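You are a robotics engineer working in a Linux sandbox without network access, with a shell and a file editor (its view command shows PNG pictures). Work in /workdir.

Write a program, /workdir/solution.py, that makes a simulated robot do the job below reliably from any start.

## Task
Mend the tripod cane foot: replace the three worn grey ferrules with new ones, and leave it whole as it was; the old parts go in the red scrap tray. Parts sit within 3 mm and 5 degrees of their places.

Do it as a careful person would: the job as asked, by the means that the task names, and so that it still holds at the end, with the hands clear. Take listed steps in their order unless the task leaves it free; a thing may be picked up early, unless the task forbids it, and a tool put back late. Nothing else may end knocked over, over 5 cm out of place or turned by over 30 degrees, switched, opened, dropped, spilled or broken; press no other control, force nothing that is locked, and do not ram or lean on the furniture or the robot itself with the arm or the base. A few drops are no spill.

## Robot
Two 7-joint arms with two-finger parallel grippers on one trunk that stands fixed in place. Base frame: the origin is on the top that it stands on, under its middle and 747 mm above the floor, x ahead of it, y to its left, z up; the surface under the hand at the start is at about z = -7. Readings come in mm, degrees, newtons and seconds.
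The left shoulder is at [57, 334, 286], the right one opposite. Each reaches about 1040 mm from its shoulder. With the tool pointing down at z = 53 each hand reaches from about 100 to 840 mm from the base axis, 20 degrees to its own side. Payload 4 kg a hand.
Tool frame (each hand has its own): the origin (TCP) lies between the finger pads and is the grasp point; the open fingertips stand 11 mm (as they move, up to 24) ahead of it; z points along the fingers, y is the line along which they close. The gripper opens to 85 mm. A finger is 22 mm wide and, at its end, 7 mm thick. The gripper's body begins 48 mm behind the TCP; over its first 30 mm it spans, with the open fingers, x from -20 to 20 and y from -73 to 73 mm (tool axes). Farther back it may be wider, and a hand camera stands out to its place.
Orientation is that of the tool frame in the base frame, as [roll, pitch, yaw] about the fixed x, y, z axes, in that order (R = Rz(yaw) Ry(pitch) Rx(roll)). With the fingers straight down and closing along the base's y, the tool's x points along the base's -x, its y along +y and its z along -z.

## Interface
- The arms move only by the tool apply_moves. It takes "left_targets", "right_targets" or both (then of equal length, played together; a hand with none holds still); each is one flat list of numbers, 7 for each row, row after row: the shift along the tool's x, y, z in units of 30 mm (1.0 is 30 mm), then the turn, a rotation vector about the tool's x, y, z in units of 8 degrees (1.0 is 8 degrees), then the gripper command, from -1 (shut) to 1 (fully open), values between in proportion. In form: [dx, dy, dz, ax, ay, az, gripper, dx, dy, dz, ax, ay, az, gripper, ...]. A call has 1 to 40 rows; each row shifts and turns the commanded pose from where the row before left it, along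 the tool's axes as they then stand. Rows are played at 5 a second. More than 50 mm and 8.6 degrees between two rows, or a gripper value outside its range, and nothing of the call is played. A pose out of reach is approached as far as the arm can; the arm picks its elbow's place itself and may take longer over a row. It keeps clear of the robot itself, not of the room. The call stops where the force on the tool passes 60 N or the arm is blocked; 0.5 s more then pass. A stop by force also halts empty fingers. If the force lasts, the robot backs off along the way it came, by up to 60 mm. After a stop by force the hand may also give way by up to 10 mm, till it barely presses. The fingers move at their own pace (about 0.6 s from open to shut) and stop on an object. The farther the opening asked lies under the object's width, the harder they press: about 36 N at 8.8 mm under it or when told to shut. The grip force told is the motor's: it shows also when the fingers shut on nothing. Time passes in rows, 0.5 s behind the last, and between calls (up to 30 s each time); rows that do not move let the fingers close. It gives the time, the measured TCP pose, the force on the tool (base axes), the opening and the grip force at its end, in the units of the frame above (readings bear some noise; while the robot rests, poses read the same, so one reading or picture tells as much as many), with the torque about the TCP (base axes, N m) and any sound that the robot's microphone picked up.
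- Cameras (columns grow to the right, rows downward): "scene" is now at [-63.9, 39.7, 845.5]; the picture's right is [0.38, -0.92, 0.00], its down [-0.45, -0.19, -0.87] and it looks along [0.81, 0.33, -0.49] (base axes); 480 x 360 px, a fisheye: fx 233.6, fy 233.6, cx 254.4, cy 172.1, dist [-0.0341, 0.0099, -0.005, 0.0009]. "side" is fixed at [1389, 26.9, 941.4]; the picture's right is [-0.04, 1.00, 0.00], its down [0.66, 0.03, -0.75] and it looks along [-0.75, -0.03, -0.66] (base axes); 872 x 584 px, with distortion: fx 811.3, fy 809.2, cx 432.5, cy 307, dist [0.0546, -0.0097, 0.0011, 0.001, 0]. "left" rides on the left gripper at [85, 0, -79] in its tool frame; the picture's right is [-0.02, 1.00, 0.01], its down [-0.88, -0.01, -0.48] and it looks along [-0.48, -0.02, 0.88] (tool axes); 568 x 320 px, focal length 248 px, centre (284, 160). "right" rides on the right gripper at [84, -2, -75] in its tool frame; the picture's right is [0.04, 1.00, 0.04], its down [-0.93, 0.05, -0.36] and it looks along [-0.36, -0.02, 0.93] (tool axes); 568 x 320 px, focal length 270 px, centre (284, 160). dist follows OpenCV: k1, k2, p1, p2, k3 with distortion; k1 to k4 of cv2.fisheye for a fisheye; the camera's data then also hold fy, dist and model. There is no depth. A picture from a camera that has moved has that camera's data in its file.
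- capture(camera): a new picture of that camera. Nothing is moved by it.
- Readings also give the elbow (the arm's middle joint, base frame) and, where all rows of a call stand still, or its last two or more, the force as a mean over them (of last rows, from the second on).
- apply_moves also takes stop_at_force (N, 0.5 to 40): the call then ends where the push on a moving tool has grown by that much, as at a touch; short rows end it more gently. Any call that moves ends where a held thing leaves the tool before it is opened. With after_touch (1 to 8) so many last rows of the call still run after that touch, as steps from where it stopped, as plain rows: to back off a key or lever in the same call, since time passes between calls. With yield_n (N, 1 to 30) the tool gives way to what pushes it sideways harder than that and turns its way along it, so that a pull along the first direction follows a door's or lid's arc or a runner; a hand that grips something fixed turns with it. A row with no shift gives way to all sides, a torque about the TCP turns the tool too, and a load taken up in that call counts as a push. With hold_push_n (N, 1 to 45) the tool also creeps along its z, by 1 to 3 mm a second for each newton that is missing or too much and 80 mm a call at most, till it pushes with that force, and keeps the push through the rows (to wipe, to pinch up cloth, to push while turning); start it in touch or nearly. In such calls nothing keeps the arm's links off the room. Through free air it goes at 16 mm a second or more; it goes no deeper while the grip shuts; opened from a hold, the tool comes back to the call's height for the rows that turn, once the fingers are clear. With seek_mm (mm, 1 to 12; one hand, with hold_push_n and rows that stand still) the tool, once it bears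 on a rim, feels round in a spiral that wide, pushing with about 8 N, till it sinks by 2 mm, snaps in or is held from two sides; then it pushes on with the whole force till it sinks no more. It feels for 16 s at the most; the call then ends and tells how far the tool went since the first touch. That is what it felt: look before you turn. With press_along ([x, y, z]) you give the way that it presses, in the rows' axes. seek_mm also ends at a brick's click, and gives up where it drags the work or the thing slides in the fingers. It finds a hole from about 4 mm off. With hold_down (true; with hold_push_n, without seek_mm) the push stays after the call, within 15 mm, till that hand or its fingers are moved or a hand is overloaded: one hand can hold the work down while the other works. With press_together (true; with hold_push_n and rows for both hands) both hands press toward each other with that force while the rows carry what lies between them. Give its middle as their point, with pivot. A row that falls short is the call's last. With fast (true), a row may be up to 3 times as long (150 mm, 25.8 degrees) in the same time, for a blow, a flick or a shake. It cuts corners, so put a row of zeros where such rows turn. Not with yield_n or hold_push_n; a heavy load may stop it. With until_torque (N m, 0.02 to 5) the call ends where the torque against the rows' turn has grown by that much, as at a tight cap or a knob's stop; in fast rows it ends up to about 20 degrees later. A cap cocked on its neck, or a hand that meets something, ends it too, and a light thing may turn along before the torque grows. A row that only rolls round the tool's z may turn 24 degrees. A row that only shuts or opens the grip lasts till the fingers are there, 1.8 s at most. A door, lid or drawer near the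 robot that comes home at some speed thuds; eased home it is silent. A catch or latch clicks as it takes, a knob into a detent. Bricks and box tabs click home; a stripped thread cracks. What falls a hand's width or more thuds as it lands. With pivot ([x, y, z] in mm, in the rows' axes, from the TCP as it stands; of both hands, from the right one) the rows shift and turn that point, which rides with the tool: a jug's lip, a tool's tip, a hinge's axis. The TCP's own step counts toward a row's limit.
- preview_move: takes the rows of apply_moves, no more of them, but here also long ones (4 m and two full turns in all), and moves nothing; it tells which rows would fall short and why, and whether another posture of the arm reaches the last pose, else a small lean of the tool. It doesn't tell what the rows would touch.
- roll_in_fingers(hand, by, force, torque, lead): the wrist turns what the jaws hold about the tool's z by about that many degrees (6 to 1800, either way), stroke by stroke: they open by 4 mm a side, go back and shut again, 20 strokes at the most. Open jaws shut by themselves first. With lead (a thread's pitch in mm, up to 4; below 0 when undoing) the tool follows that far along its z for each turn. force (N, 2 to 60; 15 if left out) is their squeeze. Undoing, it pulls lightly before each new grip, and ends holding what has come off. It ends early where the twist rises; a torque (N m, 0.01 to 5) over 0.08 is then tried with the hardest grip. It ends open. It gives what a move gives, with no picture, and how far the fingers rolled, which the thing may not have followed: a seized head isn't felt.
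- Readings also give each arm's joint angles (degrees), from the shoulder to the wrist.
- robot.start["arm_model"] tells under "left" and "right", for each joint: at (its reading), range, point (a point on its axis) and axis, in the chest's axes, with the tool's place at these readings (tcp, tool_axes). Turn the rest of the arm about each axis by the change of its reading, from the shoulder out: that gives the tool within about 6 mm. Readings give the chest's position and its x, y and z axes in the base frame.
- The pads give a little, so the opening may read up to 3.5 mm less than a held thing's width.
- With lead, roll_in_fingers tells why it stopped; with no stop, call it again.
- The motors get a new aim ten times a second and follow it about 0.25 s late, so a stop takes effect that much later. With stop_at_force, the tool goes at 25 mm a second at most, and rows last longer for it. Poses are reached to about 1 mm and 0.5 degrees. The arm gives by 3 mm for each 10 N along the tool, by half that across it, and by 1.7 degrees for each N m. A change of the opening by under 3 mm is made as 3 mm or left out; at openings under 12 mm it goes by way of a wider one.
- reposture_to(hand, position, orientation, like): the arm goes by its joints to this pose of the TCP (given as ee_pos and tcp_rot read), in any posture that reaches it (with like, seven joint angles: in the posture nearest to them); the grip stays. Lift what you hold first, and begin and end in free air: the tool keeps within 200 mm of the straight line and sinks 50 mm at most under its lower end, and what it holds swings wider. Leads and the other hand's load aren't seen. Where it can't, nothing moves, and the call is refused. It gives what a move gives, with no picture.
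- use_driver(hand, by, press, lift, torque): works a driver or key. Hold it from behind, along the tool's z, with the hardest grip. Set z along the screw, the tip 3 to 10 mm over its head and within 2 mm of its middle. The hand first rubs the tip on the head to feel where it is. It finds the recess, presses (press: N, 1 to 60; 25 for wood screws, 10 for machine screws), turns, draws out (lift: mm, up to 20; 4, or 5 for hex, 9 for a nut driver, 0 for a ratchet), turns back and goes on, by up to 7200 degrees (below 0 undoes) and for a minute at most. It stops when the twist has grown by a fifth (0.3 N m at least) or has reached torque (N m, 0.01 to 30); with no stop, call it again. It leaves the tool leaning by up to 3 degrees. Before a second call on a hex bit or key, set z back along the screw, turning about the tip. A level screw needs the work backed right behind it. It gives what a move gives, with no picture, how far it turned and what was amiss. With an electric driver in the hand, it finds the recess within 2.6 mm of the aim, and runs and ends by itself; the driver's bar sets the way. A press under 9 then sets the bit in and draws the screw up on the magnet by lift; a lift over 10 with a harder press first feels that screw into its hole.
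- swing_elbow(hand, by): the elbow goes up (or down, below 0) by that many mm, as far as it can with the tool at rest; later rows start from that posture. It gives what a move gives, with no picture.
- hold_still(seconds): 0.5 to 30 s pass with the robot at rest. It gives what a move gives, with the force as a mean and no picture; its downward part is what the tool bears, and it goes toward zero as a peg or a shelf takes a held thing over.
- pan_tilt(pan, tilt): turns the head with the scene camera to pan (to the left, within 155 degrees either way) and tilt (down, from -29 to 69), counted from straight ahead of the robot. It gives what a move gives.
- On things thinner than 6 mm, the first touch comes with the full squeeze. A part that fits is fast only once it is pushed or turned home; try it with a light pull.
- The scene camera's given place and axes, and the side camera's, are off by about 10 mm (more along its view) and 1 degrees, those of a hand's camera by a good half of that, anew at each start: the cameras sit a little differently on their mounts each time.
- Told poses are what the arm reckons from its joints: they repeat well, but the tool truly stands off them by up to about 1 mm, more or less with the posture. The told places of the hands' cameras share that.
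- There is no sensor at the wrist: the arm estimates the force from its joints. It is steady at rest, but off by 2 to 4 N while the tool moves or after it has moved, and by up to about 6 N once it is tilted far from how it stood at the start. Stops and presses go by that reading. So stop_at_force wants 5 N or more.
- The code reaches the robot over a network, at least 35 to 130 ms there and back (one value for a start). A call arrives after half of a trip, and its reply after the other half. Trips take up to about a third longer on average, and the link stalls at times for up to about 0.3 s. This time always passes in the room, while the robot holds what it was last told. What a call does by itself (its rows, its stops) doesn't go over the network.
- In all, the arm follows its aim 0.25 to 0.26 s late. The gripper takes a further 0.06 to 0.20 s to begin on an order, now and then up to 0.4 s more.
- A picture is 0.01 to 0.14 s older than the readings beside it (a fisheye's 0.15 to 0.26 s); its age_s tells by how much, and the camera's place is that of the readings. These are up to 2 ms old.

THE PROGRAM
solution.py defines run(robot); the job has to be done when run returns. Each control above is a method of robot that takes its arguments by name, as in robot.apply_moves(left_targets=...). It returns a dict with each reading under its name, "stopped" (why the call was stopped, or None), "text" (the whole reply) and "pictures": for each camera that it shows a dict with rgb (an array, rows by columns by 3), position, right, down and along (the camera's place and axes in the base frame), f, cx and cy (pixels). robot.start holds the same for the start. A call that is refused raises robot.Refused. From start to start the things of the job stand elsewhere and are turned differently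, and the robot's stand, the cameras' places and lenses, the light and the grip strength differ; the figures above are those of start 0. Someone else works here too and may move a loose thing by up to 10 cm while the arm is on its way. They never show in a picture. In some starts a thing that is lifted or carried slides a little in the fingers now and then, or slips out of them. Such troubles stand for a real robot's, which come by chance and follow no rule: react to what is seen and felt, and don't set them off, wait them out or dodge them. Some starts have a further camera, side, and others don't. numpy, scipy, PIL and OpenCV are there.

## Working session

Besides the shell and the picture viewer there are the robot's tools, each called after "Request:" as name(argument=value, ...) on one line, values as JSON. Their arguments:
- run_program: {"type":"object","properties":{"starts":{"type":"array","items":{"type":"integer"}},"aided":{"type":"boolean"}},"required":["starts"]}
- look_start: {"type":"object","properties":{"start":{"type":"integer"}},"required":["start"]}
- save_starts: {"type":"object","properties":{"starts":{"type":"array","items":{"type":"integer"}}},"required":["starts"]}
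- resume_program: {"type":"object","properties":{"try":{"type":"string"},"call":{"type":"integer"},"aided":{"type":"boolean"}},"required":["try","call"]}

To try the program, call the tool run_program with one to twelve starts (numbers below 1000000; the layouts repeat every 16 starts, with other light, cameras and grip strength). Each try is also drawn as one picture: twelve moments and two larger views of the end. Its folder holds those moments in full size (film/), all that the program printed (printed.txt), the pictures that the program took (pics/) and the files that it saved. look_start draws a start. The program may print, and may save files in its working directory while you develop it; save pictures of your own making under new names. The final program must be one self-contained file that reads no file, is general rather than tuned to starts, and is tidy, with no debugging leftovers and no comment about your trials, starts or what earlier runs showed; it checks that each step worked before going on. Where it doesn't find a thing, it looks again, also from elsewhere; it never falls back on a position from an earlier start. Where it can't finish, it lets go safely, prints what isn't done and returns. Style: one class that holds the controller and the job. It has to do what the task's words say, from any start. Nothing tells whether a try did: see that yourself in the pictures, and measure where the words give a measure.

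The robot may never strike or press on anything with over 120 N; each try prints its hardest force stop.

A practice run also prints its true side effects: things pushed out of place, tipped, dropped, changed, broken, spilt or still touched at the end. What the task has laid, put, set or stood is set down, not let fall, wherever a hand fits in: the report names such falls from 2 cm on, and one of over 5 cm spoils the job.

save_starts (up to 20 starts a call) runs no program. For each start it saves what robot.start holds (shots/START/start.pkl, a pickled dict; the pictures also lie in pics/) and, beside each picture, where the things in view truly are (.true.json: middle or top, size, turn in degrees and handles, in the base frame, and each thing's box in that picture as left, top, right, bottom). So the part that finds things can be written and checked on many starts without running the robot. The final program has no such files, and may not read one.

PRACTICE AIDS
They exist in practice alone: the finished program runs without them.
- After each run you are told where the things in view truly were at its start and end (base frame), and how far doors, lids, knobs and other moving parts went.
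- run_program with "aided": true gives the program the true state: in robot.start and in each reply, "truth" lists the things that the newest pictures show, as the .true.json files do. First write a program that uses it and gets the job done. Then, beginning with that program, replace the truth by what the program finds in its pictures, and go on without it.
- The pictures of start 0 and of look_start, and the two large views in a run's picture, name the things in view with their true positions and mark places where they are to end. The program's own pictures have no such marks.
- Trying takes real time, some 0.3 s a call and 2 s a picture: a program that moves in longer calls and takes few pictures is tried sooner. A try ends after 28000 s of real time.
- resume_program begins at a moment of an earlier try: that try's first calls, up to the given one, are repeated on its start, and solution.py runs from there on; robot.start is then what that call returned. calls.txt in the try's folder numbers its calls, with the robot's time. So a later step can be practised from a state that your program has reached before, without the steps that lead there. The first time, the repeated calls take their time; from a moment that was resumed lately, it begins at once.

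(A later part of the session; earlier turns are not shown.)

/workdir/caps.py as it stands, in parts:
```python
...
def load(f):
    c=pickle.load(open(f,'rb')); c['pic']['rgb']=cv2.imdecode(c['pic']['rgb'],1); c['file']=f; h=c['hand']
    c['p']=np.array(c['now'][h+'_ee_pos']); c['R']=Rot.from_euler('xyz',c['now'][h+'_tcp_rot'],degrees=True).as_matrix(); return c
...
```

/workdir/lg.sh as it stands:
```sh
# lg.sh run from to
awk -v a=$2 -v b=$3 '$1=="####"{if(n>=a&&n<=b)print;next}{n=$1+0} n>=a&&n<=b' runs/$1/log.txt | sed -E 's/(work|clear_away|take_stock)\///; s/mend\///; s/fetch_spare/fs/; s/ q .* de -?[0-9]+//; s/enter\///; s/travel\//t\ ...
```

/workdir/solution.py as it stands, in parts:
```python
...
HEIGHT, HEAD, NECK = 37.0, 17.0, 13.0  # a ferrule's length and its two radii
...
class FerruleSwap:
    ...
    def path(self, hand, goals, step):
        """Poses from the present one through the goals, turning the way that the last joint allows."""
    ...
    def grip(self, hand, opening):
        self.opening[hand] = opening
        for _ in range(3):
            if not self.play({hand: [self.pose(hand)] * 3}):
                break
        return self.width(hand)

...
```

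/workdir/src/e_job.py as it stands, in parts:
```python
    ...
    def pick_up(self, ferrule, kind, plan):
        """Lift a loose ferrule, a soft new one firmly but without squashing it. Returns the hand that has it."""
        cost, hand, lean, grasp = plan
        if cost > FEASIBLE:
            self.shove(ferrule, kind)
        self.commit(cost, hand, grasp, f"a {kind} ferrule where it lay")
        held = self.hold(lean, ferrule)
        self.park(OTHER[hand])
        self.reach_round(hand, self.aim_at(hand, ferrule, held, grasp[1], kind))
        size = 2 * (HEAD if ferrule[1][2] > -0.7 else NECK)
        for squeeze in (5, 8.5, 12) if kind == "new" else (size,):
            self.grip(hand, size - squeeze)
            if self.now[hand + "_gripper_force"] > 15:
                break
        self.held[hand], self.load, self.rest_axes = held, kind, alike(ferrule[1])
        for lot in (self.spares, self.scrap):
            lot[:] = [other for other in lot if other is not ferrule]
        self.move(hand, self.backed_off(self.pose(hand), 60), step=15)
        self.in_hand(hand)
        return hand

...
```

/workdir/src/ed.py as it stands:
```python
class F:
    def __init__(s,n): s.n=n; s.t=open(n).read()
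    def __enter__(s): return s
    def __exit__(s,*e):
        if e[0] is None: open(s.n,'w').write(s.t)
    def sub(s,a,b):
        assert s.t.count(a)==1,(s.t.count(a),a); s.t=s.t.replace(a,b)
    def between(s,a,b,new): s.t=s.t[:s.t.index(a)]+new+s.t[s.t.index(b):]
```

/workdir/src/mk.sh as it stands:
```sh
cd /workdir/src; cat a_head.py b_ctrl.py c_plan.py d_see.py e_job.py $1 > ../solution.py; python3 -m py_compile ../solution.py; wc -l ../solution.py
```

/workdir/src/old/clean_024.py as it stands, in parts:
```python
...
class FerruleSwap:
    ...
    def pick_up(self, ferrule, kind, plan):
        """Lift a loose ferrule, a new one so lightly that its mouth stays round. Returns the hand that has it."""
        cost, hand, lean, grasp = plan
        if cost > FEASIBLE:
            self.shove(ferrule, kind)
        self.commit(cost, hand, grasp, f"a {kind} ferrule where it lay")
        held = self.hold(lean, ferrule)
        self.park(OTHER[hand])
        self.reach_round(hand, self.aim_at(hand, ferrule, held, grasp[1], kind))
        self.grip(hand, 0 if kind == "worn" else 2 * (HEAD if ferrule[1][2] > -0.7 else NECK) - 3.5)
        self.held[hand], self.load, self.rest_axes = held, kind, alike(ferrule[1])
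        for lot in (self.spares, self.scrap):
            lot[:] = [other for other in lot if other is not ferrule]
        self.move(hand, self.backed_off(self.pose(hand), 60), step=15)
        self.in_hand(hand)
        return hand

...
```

Request:
run_program(starts=[6403,6404,6414,6407,4802,3202,1600], aided=true)

```text
start 6403: the program ran to its end; ended at 579 s after 378 calls; force stops 0; side effects: none; picture: runs/028_start6403/film.png
truly, at the start (base frame, mm): new black ferrule middle [678.0, 20.0, 27.0], turned -23.0 degrees; new black ferrule middle [686.0, 138.0, 27.0], turned 102.0 degrees; new black ferrule middle [444.0, 110.0, 27.0], turned 158.0 degrees; worn grey ferrule middle [617.0, -55.0, 97.0], turned 100.0 degrees; worn grey ferrule middle [588.0, 107.0, 97.0], turned 100.0 degrees; worn grey ferrule middle [463.0, 0.0, 97.0], turned 100.0 degrees; scrap top [590.0, -166.0, 13.0], turned -83.0 degrees; tripod cane foot middle [533.0, 13.0, 58.0], turned 100.0 degrees; muscle stimulator middle [401.0, -382.0, 57.0], turned 10.0 degrees; cane repair board middle [556.0, 17.0, 19.0], turned 100.0 degrees; red scrap tray middle [590.0, -166.0, 24.0], turned -83.0 degrees; blue shorts middle [468.0, 448.0, 32.0], its own corners (two of the hem, then the upper outer ends) [[520.0, 449.0, 0.0], [492.0, 565.0, 0.0], [383.0, 558.0, 4.0], [385.0, 407.0, 2.0]], the middle of its top edge [436.0, 522.0, 0.0], 19% lying open; suction unit middle [656.0, -335.0, 57.0], turned 10.0 degrees
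truly, at the end (base frame, mm): new black ferrule middle [466.0, 5.0, 97.0], turned -55.0 degrees; new black ferrule middle [617.0, -59.0, 97.0], turned 71.0 degrees; new black ferrule middle [597.0, 104.0, 97.0], turned -172.0 degrees; worn grey ferrule middle [636.0, -144.0, 31.0], turned 70.0 degrees; worn grey ferrule middle [541.0, -156.0, 31.0], turned 128.0 degrees; worn grey ferrule middle [589.0, -153.0, 31.0], turned 167.0 degrees; scrap top [592.0, -166.0, 13.0], turned -83.0 degrees; muscle stimulator middle [401.0, -382.0, 57.0], turned 10.0 degrees; blue shorts middle [468.0, 448.0, 32.0], its own corners (two of the hem, then the upper outer ends) [[520.0, 449.0, 0.0], [492.0, 565.0, 0.0], [383.0, 558.0, 4.0], [385.0, 407.0, 2.0]], the middle of its top edge [436.0, 522.0, 0.0], 19% lying open; green lead middle [534.0, -444.0, 12.0]; electrotherapy board middle [545.0, -447.0, 4.0], turned 10.0 degrees; suction unit middle [656.0, -335.0, 57.0], turned 10.0 degrees; yellow lead middle [540.0, -498.0, 13.0]; black lead middle [568.0, -522.0, 14.0]; red lead middle [559.0, -528.0, 12.0]; green plug middle [319.0, -487.0, 16.0], turned 100.0 degrees
378 Done: the new ferrules are fitted and the worn ones are in the scrap tray.
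378 end ['new', 'new', 'new'] cpu 14

start 6404: the program ran to its end; ended at 509 s after 326 calls; force stops 0; side effects: none; picture: runs/028_start6404/film.png
truly, at the start (base frame, mm): new black ferrule middle [582.0, 155.0, 19.0], turned 71.0 degrees; new black ferrule middle [501.0, 149.0, 19.0], turned 170.0 degrees; new black ferrule middle [385.0, 163.0, 19.0], turned 114.0 degrees; worn grey ferrule middle [533.0, -90.0, 89.0], turned 102.0 degrees; worn grey ferrule middle [499.0, 70.0, 89.0], turned 102.0 degrees; worn grey ferrule middle [377.0, -39.0, 89.0], turned 102.0 degrees; scrap top [487.0, -188.0, 4.0], turned -86.0 degrees; blue shorts middle [370.0, 408.0, 23.0], its own corners (two of the hem, then the upper outer ends) [[422.0, 411.0, -8.0], [390.0, 526.0, -8.0], [282.0, 516.0, -5.0], [288.0, 365.0, -7.0]], the middle of its top edge [336.0, 481.0, -8.0], 19% lying open; tripod cane foot middle [446.0, -25.0, 49.0], turned 102.0 degrees; cane repair board middle [470.0, -20.0, 10.0], turned 102.0 degrees; red scrap tray middle [487.0, -188.0, 15.0], turned -86.0 degrees; muscle stimulator middle [326.0, -424.0, 49.0], turned 12.0 degrees
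truly, at the end (base frame, mm): new black ferrule middle [376.0, -38.0, 89.0], turned 8.0 degrees; new black ferrule middle [532.0, -90.0, 89.0], turned 168.0 degrees; new black ferrule middle [499.0, 71.0, 89.0], turned 86.0 degrees; worn grey ferrule middle [536.0, -196.0, 23.0], turned 42.0 degrees; worn grey ferrule middle [438.0, -174.0, 23.0], turned 132.0 degrees; worn grey ferrule middle [486.0, -172.0, 23.0], turned 176.0 degrees; scrap top [487.0, -187.0, 4.0], turned -86.0 degrees; suction unit middle [580.0, -370.0, 49.0], turned 12.0 degrees; blue shorts middle [370.0, 408.0, 23.0], its own corners (two of the hem, then the upper outer ends) [[422.0, 411.0, -8.0], [390.0, 526.0, -8.0], [282.0, 516.0, -5.0], [288.0, 365.0, -7.0]], the middle of its top edge [336.0, 481.0, -8.0], 19% lying open; muscle stimulator middle [326.0, -424.0, 49.0], turned 12.0 degrees; green lead middle [472.0, -486.0, 3.0]; yellow lead middle [480.0, -498.0, 4.0]; electrotherapy board middle [471.0, -485.0, -5.0], turned 12.0 degrees; black lead middle [476.0, -537.0, 3.0]; red scrap tray middle [487.0, -187.0, 15.0], turned -86.0 degrees; red lead middle [481.0, -568.0, 3.0]
326 Done: the new ferrules are fitted and the worn ones are in the scrap tray.
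326 end ['new', 'new', 'new'] cpu 11

start 6414: the program ran to its end; ended at 638 s after 434 calls; force stops 0; side effects: none; picture: runs/028_start6414/film.png
truly, at the start (base frame, mm): new black ferrule middle [672.0, 157.0, 22.0], turned -28.0 degrees; new black ferrule middle [563.0, 81.0, 22.0], turned 160.0 degrees; new black ferrule middle [416.0, 32.0, 22.0], turned -126.0 degrees; worn grey ferrule middle [586.0, -142.0, 92.0], turned 85.0 degrees; worn grey ferrule middle [601.0, 22.0, 92.0], turned 85.0 degrees; worn grey ferrule middle [452.0, -47.0, 92.0], turned 85.0 degrees; scrap top [515.0, -234.0, 8.0], turned -108.0 degrees; red scrap tray middle [515.0, -234.0, 19.0], turned -108.0 degrees; suction unit middle [548.0, -422.0, 52.0], turned -5.0 degrees; tripod cane foot middle [523.0, -54.0, 53.0], turned 85.0 degrees; muscle stimulator middle [289.0, -398.0, 52.0], turned -5.0 degrees; cane repair board middle [547.0, -56.0, 14.0], turned 85.0 degrees; electrotherapy board middle [410.0, -500.0, -1.0], turned -5.0 degrees; blue shorts middle [578.0, 383.0, 26.0], its own corners (two of the hem, then the upper outer ends) [[628.0, 370.0, -5.0], [632.0, 489.0, -5.0], [526.0, 512.0, -1.0], [487.0, 366.0, -3.0]], the middle of its top edge [567.0, 463.0, -5.0], 19% lying open; yellow lead middle [406.0, -539.0, 6.0]; black lead middle [396.0, -548.0, 8.0]
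truly, at the end (base frame, mm): new black ferrule middle [607.0, 17.0, 92.0], turned -24.0 degrees; new black ferrule middle [584.0, -145.0, 92.0], turned 162.0 degrees; new black ferrule middle [455.0, -45.0, 92.0], turned -128.0 degrees; worn grey ferrule middle [466.0, -232.0, 26.0], turned -170.0 degrees; worn grey ferrule middle [555.0, -260.0, 26.0], turned 113.0 degrees; worn grey ferrule middle [512.0, -247.0, 26.0], turned 40.0 degrees; scrap top [516.0, -236.0, 8.0], turned -108.0 degrees; suction unit middle [548.0, -422.0, 52.0], turned -5.0 degrees; blue shorts middle [578.0, 383.0, 26.0], its own corners (two of the hem, then the upper outer ends) [[628.0, 370.0, -5.0], [632.0, 489.0, -5.0], [526.0, 512.0, -1.0], [487.0, 366.0, -3.0]], the middle of its top edge [567.0, 463.0, -5.0], 19% lying open; muscle stimulator middle [289.0, -398.0, 52.0], turned -5.0 degrees; red scrap tray middle [516.0, -236.0, 19.0], turned -108.0 degrees; electrotherapy board middle [410.0, -500.0, -1.0], turned -5.0 degrees; yellow lead middle [406.0, -539.0, 6.0]; black lead middle [396.0, -548.0, 8.0]; green lead middle [409.0, -567.0, 9.0]; green plug middle [621.0, -531.0, 11.0], turned -86.0 degrees
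434 Done: the new ferrules are fitted and the worn ones are in the scrap tray.
434 end ['new', 'new', 'new'] cpu 17

start 6407: the program ran to its end; ended at 676 s after 432 calls; force stops 0; side effects: none; picture: runs/028_start6407/film.png
truly, at the start (base frame, mm): new black ferrule middle [612.0, -37.0, 24.0], turned 96.0 degrees; new black ferrule middle [485.0, 184.0, 24.0], turned -114.0 degrees; new black ferrule middle [377.0, 142.0, 24.0], turned 83.0 degrees; worn grey ferrule middle [550.0, -130.0, 94.0], turned 95.0 degrees; worn grey ferrule middle [535.0, 34.0, 94.0], turned 95.0 degrees; worn grey ferrule middle [401.0, -61.0, 94.0], turned 95.0 degrees; scrap top [486.0, -230.0, 9.0], turned -83.0 degrees; tripod cane foot middle [472.0, -54.0, 54.0], turned 95.0 degrees; red scrap tray middle [486.0, -230.0, 20.0], turned -83.0 degrees; cane repair board middle [496.0, -52.0, 15.0], turned 95.0 degrees; blue shorts middle [447.0, 385.0, 28.0], its own corners (two of the hem, then the upper outer ends) [[498.0, 381.0, -4.0], [481.0, 499.0, -4.0], [372.0, 502.0, 0.0], [360.0, 351.0, -2.0]], the middle of its top edge [421.0, 461.0, -4.0], 19% lying open; suction unit middle [563.0, -412.0, 54.0], turned 5.0 degrees; muscle stimulator middle [305.0, -436.0, 54.0], turned 5.0 degrees
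truly, at the end (base frame, mm): new black ferrule middle [544.0, 30.0, 94.0], turned 107.0 degrees; new black ferrule middle [402.0, -52.0, 94.0], turned -110.0 degrees; new black ferrule middle [544.0, -134.0, 94.0], turned 99.0 degrees; worn grey ferrule middle [534.0, -237.0, 28.0], turned 31.0 degrees; worn grey ferrule middle [437.0, -220.0, 28.0], turned 121.0 degrees; worn grey ferrule middle [486.0, -213.0, 28.0], turned 5.0 degrees; scrap top [487.0, -231.0, 9.0], turned -83.0 degrees; suction unit middle [563.0, -412.0, 54.0], turned 5.0 degrees; blue shorts middle [447.0, 385.0, 28.0], its own corners (two of the hem, then the upper outer ends) [[498.0, 381.0, -4.0], [481.0, 499.0, -4.0], [372.0, 502.0, 0.0], [360.0, 351.0, -2.0]], the middle of its top edge [421.0, 461.0, -4.0], 19% lying open; muscle stimulator middle [305.0, -436.0, 54.0], turned 5.0 degrees; red scrap tray middle [487.0, -231.0, 20.0], turned -83.0 degrees; green lead middle [447.0, -523.0, 8.0]; electrotherapy board middle [442.0, -514.0, 0.0], turned 5.0 degrees; yellow lead middle [451.0, -548.0, 8.0]; black lead middle [440.0, -578.0, 8.0]; green plug middle [670.0, -491.0, 12.0], turned 99.0 degrees
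96 Setback: stopped in row 4 (right hand): the held thing left the tool; the commanded pose is now the measured one
228 Setback: stopped in row 4 (right hand): the held thing left the tool; the commanded pose is now the measured one
432 Done: the new ferrules are fitted and the worn ones are in the scrap tray.
432 end ['new', 'new', 'new'] cpu 16

start 4802: the program ran to its end; ended at 705 s after 443 calls; force stops 0; side effects: none; picture: runs/028_start4802/film.png
truly, at the start (base frame, mm): new black ferrule middle [591.0, 38.0, 22.0], turned -86.0 degrees; new black ferrule middle [612.0, 143.0, 22.0], turned -34.0 degrees; new black ferrule middle [522.0, 208.0, 22.0], turned -110.0 degrees; worn grey ferrule middle [546.0, -115.0, 92.0], turned 94.0 degrees; worn grey ferrule middle [534.0, 48.0, 92.0], turned 94.0 degrees; worn grey ferrule middle [398.0, -43.0, 92.0], turned 94.0 degrees; scrap top [487.0, -210.0, 8.0], turned -93.0 degrees; tripod cane foot middle [469.0, -38.0, 53.0], turned 94.0 degrees; red scrap tray middle [487.0, -210.0, 19.0], turned -93.0 degrees; cane repair board middle [493.0, -37.0, 14.0], turned 94.0 degrees; suction unit middle [554.0, -398.0, 52.0], turned 4.0 degrees; muscle stimulator middle [294.0, -417.0, 52.0], turned 4.0 degrees; blue shorts middle [453.0, 401.0, 27.0], its own corners (two of the hem, then the upper outer ends) [[504.0, 396.0, -5.0], [489.0, 515.0, -5.0], [380.0, 520.0, -1.0], [365.0, 369.0, -3.0]], the middle of its top edge [429.0, 478.0, -5.0], 19% lying open
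truly, at the end (base frame, mm): new black ferrule middle [547.0, -115.0, 92.0], turned -14.0 degrees; new black ferrule middle [537.0, 49.0, 92.0], turned -45.0 degrees; new black ferrule middle [400.0, -42.0, 92.0], turned -122.0 degrees; worn grey ferrule middle [533.0, -223.0, 26.0], turned 168.0 degrees; worn grey ferrule middle [442.0, -191.0, 26.0], turned 109.0 degrees; worn grey ferrule middle [487.0, -222.0, 26.0], turned 49.0 degrees; scrap top [489.0, -209.0, 8.0], turned -93.0 degrees; suction unit middle [554.0, -398.0, 52.0], turned 4.0 degrees; blue shorts middle [453.0, 401.0, 27.0], its own corners (two of the hem, then the upper outer ends) [[504.0, 396.0, -5.0], [489.0, 515.0, -5.0], [380.0, 520.0, -1.0], [365.0, 369.0, -3.0]], the middle of its top edge [429.0, 478.0, -5.0], 19% lying open; muscle stimulator middle [294.0, -417.0, 52.0], turned 4.0 degrees; green lead middle [434.0, -502.0, 7.0]; electrotherapy board middle [430.0, -497.0, -1.0], turned 4.0 degrees; red scrap tray middle [489.0, -209.0, 19.0], turned -93.0 degrees; yellow lead middle [424.0, -532.0, 7.0]; black lead middle [430.0, -579.0, 9.0]; green plug middle [662.0, -479.0, 11.0], turned -81.0 degrees
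78 Setback: a new ferrule is not where it was
206 Setback: stopped in row 4 (left hand): the held thing left the tool; the commanded pose is now the measured one
443 Done: the new ferrules are fitted and the worn ones are in the scrap tray.
443 end ['new', 'new', 'new'] cpu 17

start 3202: the program ran to its end; ended at 584 s after 355 calls; force stops 0; side effects: none; picture: runs/028_start3202/film.png
truly, at the start (base frame, mm): new black ferrule middle [591.0, 38.0, 22.0], turned -86.0 degrees; new black ferrule middle [612.0, 143.0, 22.0], turned -34.0 degrees; new black ferrule middle [522.0, 208.0, 22.0], turned -110.0 degrees; worn grey ferrule middle [546.0, -115.0, 92.0], turned 94.0 degrees; worn grey ferrule middle [534.0, 48.0, 92.0], turned 94.0 degrees; worn grey ferrule middle [398.0, -43.0, 92.0], turned 94.0 degrees; scrap top [487.0, -210.0, 8.0], turned -93.0 degrees; tripod cane foot middle [469.0, -38.0, 53.0], turned 94.0 degrees; red scrap tray middle [487.0, -210.0, 19.0], turned -93.0 degrees; cane repair board middle [493.0, -37.0, 14.0], turned 94.0 degrees; blue shorts middle [453.0, 401.0, 27.0], its own corners (two of the hem, then the upper outer ends) [[504.0, 396.0, -5.0], [489.0, 515.0, -5.0], [380.0, 520.0, -1.0], [365.0, 369.0, -3.0]], the middle of its top edge [429.0, 478.0, -5.0], 19% lying open; suction unit middle [554.0, -398.0, 52.0], turned 4.0 degrees; muscle stimulator middle [294.0, -417.0, 52.0], turned 4.0 degrees
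truly, at the end (base frame, mm): new black ferrule middle [535.0, 48.0, 92.0], turned -99.0 degrees; new black ferrule middle [548.0, -115.0, 92.0], turned -50.0 degrees; new black ferrule middle [400.0, -45.0, 92.0], turned -95.0 degrees; worn grey ferrule middle [535.0, -222.0, 26.0], turned 169.0 degrees; worn grey ferrule middle [441.0, -188.0, 26.0], turned 113.0 degrees; worn grey ferrule middle [487.0, -219.0, 26.0], turned 49.0 degrees; scrap top [488.0, -210.0, 8.0], turned -93.0 degrees; suction unit middle [554.0, -398.0, 52.0], turned 4.0 degrees; blue shorts middle [453.0, 401.0, 27.0], its own corners (two of the hem, then the upper outer ends) [[504.0, 396.0, -5.0], [489.0, 515.0, -5.0], [380.0, 520.0, -1.0], [365.0, 369.0, -3.0]], the middle of its top edge [429.0, 478.0, -5.0], 19% lying open; muscle stimulator middle [294.0, -417.0, 52.0], turned 4.0 degrees; green lead middle [435.0, -503.0, 7.0]; electrotherapy board middle [430.0, -497.0, -1.0], turned 4.0 degrees; red scrap tray middle [488.0, -210.0, 19.0], turned -93.0 degrees; yellow lead middle [423.0, -532.0, 7.0]; black lead middle [429.0, -580.0, 9.0]; green plug middle [662.0, -479.0, 11.0], turned -81.0 degrees
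259 Setback: a new ferrule is not where it was
355 Done: the new ferrules are fitted and the worn ones are in the scrap tray.
355 end ['new', 'new', 'new'] cpu 14

start 1600: the program ran to its end; ended at 549 s after 333 calls; force stops 0; side effects: none; picture: runs/028_start1600/film.png
truly, at the start (base frame, mm): new black ferrule middle [698.0, 190.0, 21.0], turned -128.0 degrees; new black ferrule middle [708.0, 73.0, 21.0], turned 115.0 degrees; new black ferrule middle [504.0, 135.0, 21.0], turned 67.0 degrees; worn grey ferrule middle [617.0, -87.0, 91.0], turned 92.0 degrees; worn grey ferrule middle [612.0, 77.0, 91.0], turned 92.0 degrees; worn grey ferrule middle [473.0, -9.0, 91.0], turned 92.0 degrees; scrap top [607.0, -198.0, 7.0], turned -97.0 degrees; tripod cane foot middle [543.0, -7.0, 52.0], turned 92.0 degrees; muscle stimulator middle [353.0, -378.0, 51.0], turned 2.0 degrees; blue shorts middle [546.0, 433.0, 25.0], its own corners (two of the hem, then the upper outer ends) [[597.0, 426.0, -6.0], [587.0, 545.0, -6.0], [478.0, 555.0, -2.0], [457.0, 405.0, -4.0]], the middle of its top edge [525.0, 511.0, -6.0], 19% lying open; red scrap tray middle [607.0, -198.0, 18.0], turned -97.0 degrees; cane repair board middle [568.0, -6.0, 13.0], turned 92.0 degrees; suction unit middle [613.0, -370.0, 51.0], turned 2.0 degrees; electrotherapy board middle [486.0, -464.0, -2.0], turned 2.0 degrees; green plug middle [283.0, -459.0, 10.0], turned 28.0 degrees; yellow lead middle [487.0, -503.0, 5.0]
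truly, at the end (base frame, mm): new black ferrule middle [615.0, -88.0, 91.0], turned -151.0 degrees; new black ferrule middle [614.0, 76.0, 91.0], turned 86.0 degrees; new black ferrule middle [473.0, -7.0, 91.0], turned 53.0 degrees; worn grey ferrule middle [653.0, -190.0, 25.0], turned 56.0 degrees; worn grey ferrule middle [560.0, -179.0, 25.0], turned 122.0 degrees; worn grey ferrule middle [606.0, -183.0, 25.0], turned 121.0 degrees; scrap top [607.0, -198.0, 7.0], turned -97.0 degrees; muscle stimulator middle [353.0, -378.0, 51.0], turned 2.0 degrees; suction unit middle [613.0, -370.0, 51.0], turned 2.0 degrees; blue shorts middle [546.0, 433.0, 25.0], its own corners (two of the hem, then the upper outer ends) [[597.0, 426.0, -6.0], [587.0, 545.0, -6.0], [478.0, 555.0, -2.0], [457.0, 405.0, -4.0]], the middle of its top edge [525.0, 511.0, -6.0], 19% lying open; electrotherapy board middle [486.0, -464.0, -2.0], turned 2.0 degrees; yellow lead middle [487.0, -503.0, 5.0]; black lead middle [481.0, -518.0, 7.0]; green lead middle [479.0, -522.0, 9.0]; red lead middle [488.0, -544.0, 5.0]; green plug middle [283.0, -459.0, 10.0], turned 28.0 degrees
237 Setback: the place for setting a ferrule down is taken
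333 Done: the new ferrules are fitted and the worn ones are in the scrap tray.
333 end ['new', 'new', 'new'] cpu 12
```

```bash
cd /workdir; cp src/old/clean_024.py solution.py; for r in runs/028_* runs/023_*; do echo -n "$(basename $r | cut -c10-):$(grep -c 'slide_on/in_hand' $r/log.txt) "; done; echo; grep -E "slide_on" runs/028_start6414/log.txt | sed -E "s/ q .* de -?[0-9]+//; s/work\/mend\/slide_on\///; s/\('w'[^)]*\),? ?//g; s/stopped in //; s/\((left|right) hand\)://" | cut -c1-110 | head -64; sh lg.sh 028_start1600 233 238 140
```

```text
1600:3 3202:3 4802:3 6403:5 6404:3 6407:5 6414:16 4800:3 4801:3 4802:3 4803:3 4804:3 4805:3 4806:3 4807:3 4809:3 4811:3 4813:3 4815:3 
85 t142 travel/move l p 456.0 6.5 183.1 r -180 -20 -91 F -1 3 -1 w 29.2 21  
86 see left [('n', 456, 3, 163, 1), ]
87 t144 move l p 450.9 -45.4 147.3 r -180 -20 -91 F -1 4 -0 w 29.2 22  
88 in_hand/see left [('n', 451, -49, 128, 1), ]
89 t145 move l p 451.7 -45.7 143.9 r 180 -19 -91 F -2 3 -1 w 33.5 56  
90 t146 feel l p 452.0 -45.7 135.6 r 180 -19 -91 F 0 3 1 w 33.5 57  
91 t148 feel l p 451.2 -46.0 128.1 r 180 -19 -91 F -0 4 -2 w 33.5 56  
92 t150 feel l p 451.6 -46.6 115.0 r 180 -19 -91 F -1 5 0 w 33.5 56  
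93 t151 let_go/grip l p 451.5 -46.6 115.0 r 180 -19 -91 F -2 5 0 w 50.0 0  
94 t152 let_go/move l p 452.4 -39.9 154.5 r 180 -19 -91 F -0 3 0 w 50.0 0  
185 t296 travel/move l p 576.2 -88.2 183.4 r 179 -20 -73 F -0 2 -0 w 29.2 22  
186 see left [('n', 577, -93, 164, 1), ('n', 453, -50, 92, 0), ]
187 t298 move l p 587.6 -139.2 148.1 r 179 -20 -73 F -0 3 1 w 29.2 22  
188 in_hand/see left [('n', 589, -143, 128, 1), ('n', 453, -50, 92, 0), ]
189 t299 move l p 588.7 -138.5 144.1 r 179 -19 -73 F -1 5 -1 w 29.2 22  
190 t300 feel l p 587.7 -139.5 136.6 r 179 -19 -73 F -1 2 0 w 29.2 23  
191 t301 feel l p 588.2 -139.0 135.4 r 179 -19 -73 F -1 5 2 w 29.2 23 row 3  touch 
192 t302 move l p 587.4 -139.7 147.8 r 179 -19 -73 F 0 4 0 w 29.2 22  
193 t303 move l p 590.2 -140.0 149.0 r 179 -19 -73 F -0 3 0 w 29.2 22  
194 in_hand/see left [('n', 591, -144, 129, 2), ('n', 453, -50, 92, 0), ]
195 t304 move l p 591.3 -139.4 144.9 r 179 -19 -73 F -1 5 -0 w 29.2 22  
196 t305 feel l p 590.6 -140.2 138.2 r 179 -19 -73 F -1 2 2 w 29.2 22  
197 t306 feel l p 591.0 -140.5 138.2 r 179 -19 -73 F 0 4 3 w 29.2 22 row 4  touch 
198 t307 move l p 590.2 -140.0 148.5 r 179 -18 -73 F 0 4 -1 w 29.2 22  
199 t308 move l p 589.7 -137.9 148.5 r 179 -18 -73 F 0 4 0 w 29.2 22  
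200 in_hand/see left [('n', 590, -142, 128, 2), ('n', 453, -50, 92, 0), ]
201 t309 move l p 588.9 -137.7 144.5 r 180 -18 -73 F -1 3 -1 w 29.2 23  
202 t310 feel l p 589.5 -138.0 138.2 r 180 -18 -73 F 0 1 0 w 29.2 22  
203 t312 feel l p 589.0 -138.9 136.4 r 180 -18 -73 F -2 4 1 w 29.2 22 row 4  touch 
204 t313 move l p 590.0 -137.2 150.1 r 180 -18 -73 F 0 4 -0 w 29.2 22  
205 t314 move l p 587.3 -137.6 148.5 r 180 -18 -73 F 0 4 -1 w 29.2 23  
206 in_hand/see left [('n', 588, -142, 129, 2), ('n', 453, -51, 92, 0), ]
207 t314 move l p 587.3 -137.9 145.6 r 180 -18 -73 F -1 3 0 w 29.2 23  
208 t316 feel l p 587.3 -139.1 137.3 r 180 -18 -73 F 0 3 1 w 29.2 22  
209 t317 feel l p 587.9 -139.4 135.7 r 180 -17 -73 F 1 4 -1 w 32.8 42 row 4  touch 
210 t318 move l p 586.4 -138.2 149.6 r 180 -17 -73 F 0 2 -2 w 33.5 56  
211 t319 move l p 586.0 -140.5 149.4 r 180 -17 -73 F 1 4 3 w 33.5 56  
212 in_hand/see left [('n', 587, -144, 129, 3), ('n', 453, -51, 92, 0), ]
213 t320 move l p 585.7 -140.6 143.8 r -179 -17 -74 F -1 3 -0 w 33.5 57  
214 t321 feel l p 586.0 -140.5 136.7 r -179 -17 -73 F -2 4 0 w 33.5 57  
215 t323 feel l p 586.6 -140.6 134.9 r -180 -17 -73 F 1 2 2 w 33.5 56 row 4  touch 
216 t324 move l p 583.7 -140.6 148.3 r -180 -16 -73 F -0 3 -0 w 33.5 56  
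217 t324 move l p 587.3 -142.7 149.3 r -179 -16 -73 F 1 2 1 w 33.5 56  
218 in_hand/see left [('n', 588, -146, 129, 4), ('n', 452, -51, 92, 0), ]
219 t326 move l p 586.3 -142.4 142.3 r -179 -17 -74 F -1 4 -2 w 33.5 57  
220 t328 feel l p 586.2 -142.5 135.8 r -179 -17 -73 F 1 6 2 w 33.5 57 row 3  touch 
221 t328 move l p 586.8 -142.2 148.1 r -179 -17 -73 F 1 4 1 w 33.5 57  
222 t329 move l p 588.6 -141.6 147.6 r -179 -17 -74 F -2 4 -1 w 33.5 56  
223 in_hand/see left [('n', 590, -145, 128, 3), ('n', 452, -51, 92, 0), ]
224 t330 move l p 589.3 -141.2 142.7 r -180 -18 -73 F -1 3 -2 w 33.5 57  
225 t332 feel l p 589.4 -141.9 136.9 r -180 -18 -73 F 1 5 2 w 33.5 57  
226 t333 feel l p 588.9 -141.8 136.6 r -180 -18 -73 F -0 6 1 w 33.5 56 row 4  touch 
227 t334 move l p 588.3 -141.8 146.0 r -180 -18 -73 F -0 5 -1 w 33.5 57  
228 t335 move l p 594.0 -139.5 146.8 r -180 -18 -73 F -0 3 1 w 33.5 57  
229 in_hand/see left [('n', 595, -143, 127, 2), ('n', 452, -51, 92, 0), ]
230 t336 move l p 592.6 -138.9 141.9 r -180 -19 -73 F 0 4 -0 w 33.5 56  
231 t337 feel l p 593.5 -139.3 138.0 r -180 -19 -73 F -2 4 3 w 33.5 57  
232 t338 feel l p 593.8 -138.8 138.1 r -180 -19 -73 F 0 6 3 w 33.5 57 row 4  touch 
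233 t339 move l p 592.9 -138.7 145.1 r -180 -19 -73 F -2 5 -3 w 33.5 56  
234 t340 move l p 591.6 -136.2 147.1 r -180 -19 -73 F 0 4 0 w 33.5 56  
235 in_hand/see left [('n', 593, -140, 127, 1), ('n', 452, -51, 92, 0), ]
236 t341 move l p 591.9 -135.7 141.2 r -180 -19 -73 F -2 5 1 w 33.5 57  
237 t342 feel l p 592.5 -134.9 140.5 r -180 -19 -73 F -1 4 0 w 33.5 57 row 3  touch 
238 t343 move l p 591.4 -135.9 146.0 r -180 -19 -73 F 1 3 -1 w 33.5 57  
233 t378 discard/set_down/park/t/move r p 471 -369 268 r -180 -20 20 F 1 1 1 w 33 0  
234 t381 discard/set_down/t/move l p 533 -205 92 r 180 -40 -0 F -1 -1 1 w 33 66  
235 discard/set_down/see left 
236 t382 discard/set_down/move l p 553 -204 80 r 180 -40 0 F -4 -4 2 w 33 66  
237 t384 discard/set_down/feel l p 552 -204 70 r 180 -40 0 F -1 -0 -0 w 33 65 row 6 (left hand): touch 
#### Setback: the place for setting a ferrule down is taken
238 t386 move l p 552 -205 110 r 180 -40 0 F -0 -1 -2 w 33 65  
```

```bash
cd /workdir; f(){ awk -v a=$2 -v b=$3 '$1+0>=a&&$1+0<=b' runs/$1/log.txt | sed -E "s/ q .* de -?[0-9]+//; s/work\/mend\///; s/fetch_spare\///; s/\('w'[^)]*\),? ?//g; s/stopped in //; s/\((left|right) hand\)://" | cut -c1-150; echo; }; f 028_start6407 92 99; f 028_start6407 224 231; f 028_start4802 202 209; f 023_start4800 260 265; grep -E "pick_up/(grip|move)" runs/028_*/log.txt | grep move | sed -E 's/runs\/028_start([0-9]+).* w ([0-9.]+) ([0-9]+).*/\1:\2:\3/' | tr '\n' ' '
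```

```text
92 t158 pick_up/grip r p 378.0 139.1 43.8 r -180 -20 105 F -0 0 0 w 30.4 8 row 2  the held thing left the tool 
93 t159 pick_up/grip r p 378.0 139.2 43.8 r -180 -20 105 F 0 0 0 w 30.4 8  
94 t160 pick_up/grip r p 378.1 138.9 44.4 r -180 -20 105 F -0 -0 1 w 27.3 23 row 2  the held thing left the tool 
95 t162 pick_up/grip r p 378.2 138.8 44.7 r -180 -20 105 F -0 0 1 w 26.5 17  
96 t163 pick_up/move r p 380.8 128.8 103.3 r -180 -20 105 F -1 1 -1 w 26.0 1 row 4  the held thing left the tool 
97 t165 clear_away/move r p 380.7 128.3 143.5 r -180 -20 105 F 1 0 -1 w 25.5 0  
98 clear_away/in_hand/see right []
99 t168 clear_away/park/travel/move r p 440.6 -206.3 238.0 r 180 -16 48 F 1 2 0 w 25.5 0  

224 t353 pick_up/grip r p 610.6 -39.8 42.7 r 180 -20 60 F -1 0 -1 w 30.7 6 row 2  the held thing left the tool 
225 t354 pick_up/grip r p 610.6 -39.9 42.9 r 180 -20 60 F -1 0 0 w 30.4 12 row 2  the held thing left the tool 
226 t355 pick_up/grip r p 610.6 -39.9 42.9 r 180 -20 60 F -1 0 0 w 30.4 8  
227 t357 pick_up/grip r p 610.4 -40.2 43.3 r 180 -20 60 F -0 0 -0 w 26.8 18  
228 t358 pick_up/move r p 605.4 -48.8 102.5 r 180 -20 60 F 2 1 0 w 26.8 0 row 4  the held thing left the tool 
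229 t360 clear_away/move r p 604.9 -48.3 143.3 r 180 -20 60 F 2 2 -0 w 27.3 0  
230 clear_away/in_hand/see right [('n', 402, -54, 94, 0), ]
231 t363 clear_away/park/travel/move r p 470.1 -370.7 270.0 r -180 -20 20 F 1 0 2 w 27.3 0  

202 t324 pick_up/reach_round/move l p 612.4 145.7 42.4 r 180 -20 -60 F 1 1 -0 w 49.9 0  
203 t325 pick_up/grip l p 612.2 145.6 43.0 r 180 -20 -60 F 0 1 2 w 30.4 5  
204 t327 pick_up/grip l p 612.1 145.8 43.3 r 180 -20 -60 F 0 1 3 w 26.9 12  
205 t328 pick_up/grip l p 612.2 145.9 43.4 r 180 -20 -60 F 1 1 2 w 23.7 21  
206 t330 pick_up/move l p 607.0 154.6 101.5 r -180 -20 -60 F 2 0 1 w 22.1 0 row 4  the held thing left the tool 
207 t331 clear_away/move l p 607.7 154.8 141.4 r -180 -20 -60 F -0 0 0 w 21.8 0  
208 clear_away/in_hand/see left [('n', 666, 175, 12, 180), ('n', 399, -42, 92, 0), ]
209 t334 clear_away/park/travel/move l p 469.2 369.9 270.0 r -180 -20 -20 F -1 0 1 w 22.1 0  

260 t424 pick_up/grip l p 704.8 75.1 40.9 r -180 -20 -46 F -0 1 -0 w 30.0 4  
261 t426 pick_up/move l p 697.3 82.1 100.3 r -180 -20 -46 F 1 1 0 w 30.0 5  
262 pick_up/in_hand/see left 
263 t428 slide_on/travel/move l p 588.9 120.7 185.4 r 180 -19 -57 F -0 -0 0 w 30.0 4 row 7  the held thing left the tool 
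264 t429 clear_away/move l p 588.4 121.1 225.3 r 180 -19 -57 F -0 1 -0 w 30.0 5  
265 clear_away/in_hand/see left 

1600:28.1:15 1600:28.1:15 1600:23.0:58 1600:25.7:24 3202:28.8:32 3202:28.8:32 3202:28.8:31 4802:24.3:17 4802:22.1:0 4802:24.3:19 4802:27.5:54 4802:25.0:17 4802:25.0:17 6403:25.2:14 6403:25.2:13 6403:24.8:14 6403:25.2:13 6404:28.5:24 6404:28.5:26 6404:28.5:26 6404:28.5:24 6407:26.0:1 6407:28.3:14 6407:26.8:0 6407:25.2:29 6407:28.3:15 6414:29.2:22 6414:29.2:23 6414:29.2:22 
```

```bash
cd /workdir; python3 - <<'E'
import pickle,glob,cv2,numpy as np
ims=[]
for r,n in (('023_start4802',85),('023_start4802',327),('023_start4800',262),('023_start4800',265),('018_start3202',198),('015_start1600',180),('022_start3202',85),('023_start4804',86)):
    f=glob.glob(f'/workdir/runs/{r}/cap_{n:03d}.pkl')
    if not f: print('no',r,n); continue
    d=pickle.load(open(f[0],'rb'))
    im=cv2.imdecode(d['pic']['rgb'],1)[...,::-1][120:320,180:390]
    im=cv2.resize((255*(im/255.)**0.6).astype('u1'),None,fx=1.4,fy=1.4); cv2.putText(im,f'{r} {n}',(4,16),0,.5,(0,0,255),1); ims.append(im)
    print(r,d['n'],d['where'][-25:],d['now'][d['hand']+'_ee_pos'],d['now'][d['hand']+'_gripper_force'],[(t['centre'],t['tilt']) for t in d['truth'] or [] if 'new' in t['name']])
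ims+=[ims[0]*0]*(8-len(ims))
cv2.imwrite('/workdir/m0.png',np.vstack([np.hstack(ims[:4]),np.hstack(ims[4:8])]))
E
```

```text
023_start4802 85 spare/pick_up/in_hand/see [518.4, 196.2, 101.2] 0.4 []
023_start4802 327 spare/pick_up/in_hand/see [576.5, 104.8, 102.3] 2.5 []
023_start4800 262 spare/pick_up/in_hand/see [697.3, 82.1, 100.3] 4.8 []
023_start4800 265 clear_away/in_hand/see [588.4, 121.1, 225.3] 4.7 []
018_start3202 198 spare/pick_up/in_hand/see [606.5, 156.4, 101.2] 8.8 [([591.0, 38.0, 22.0], 0), ([608.0, 153.0, 81.0], 0), ([399.0, -43.0, 92.0], 0)]
015_start1600 180 slide_on/in_hand/see [688.4, 198.6, 101.1] 6.4 [([691.0, 197.0, 80.0], 0), ([708.0, 73.0, 21.0], 0), ([473.0, -9.0, 91.0], 0)]
022_start3202 85 spare/pick_up/in_hand/see [519.4, 195.5, 99.1] 21.7 [([591.0, 38.0, 22.0], 0), ([612.0, 143.0, 22.0], 0), ([520.0, 198.0, 81.0], 0)]
023_start4804 86 spare/pick_up/in_hand/see [496.7, 162.5, 98.6] 1.7 []
```

View /workdir/m0.png

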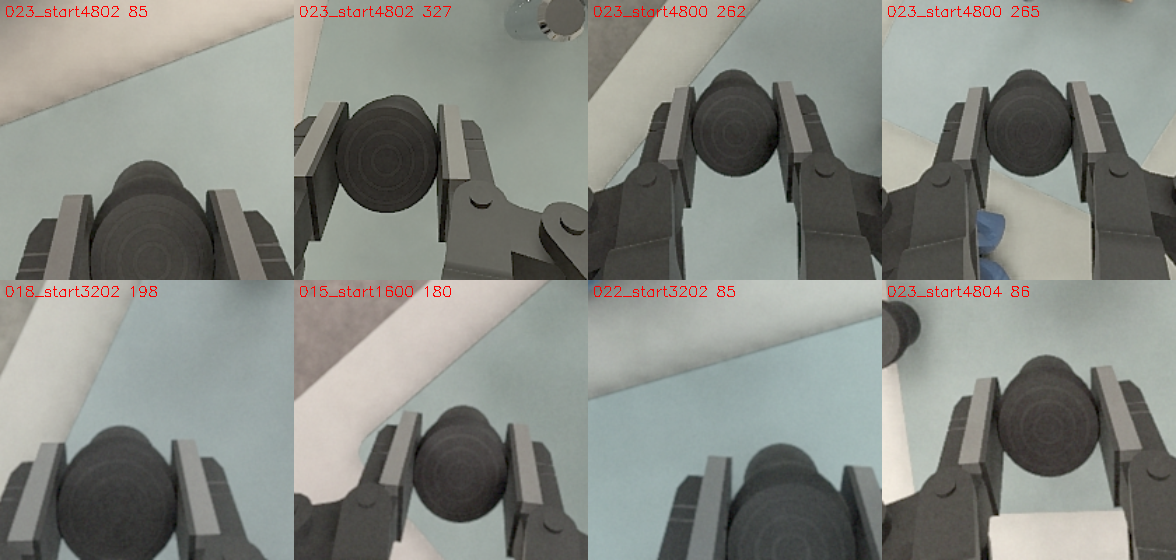

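```bash
cd /workdir/src; cat > /tmp/e.py <<'E'
import sys; sys.path.insert(0,'/workdir/src')
from ed import F
with F('e_job.py') as f:
    f.between("        size = 2 * (HEAD if", "        self.held[hand], self.load, self.rest_axes = held, kind", """        self.grip(hand, 0 if kind == "worn" else 2 * (HEAD if ferrule[1][2] > -0.7 else NECK) - 3.5)
""")
    f.sub("a soft new one firmly but without squashing it.", "a new one so lightly that its mouth stays round.")
E
python3 /tmp/e.py; cd ..; sh src/mk.sh; awk 'length>120' solution.py; grep -nE "open\(|pickle|truth|Spy" solution.py; cp solution.py src/old/clean_029.py; diff src/old/clean_024.py solution.py | grep -c '^>'
```

```text
1311 ../solution.py
36
```

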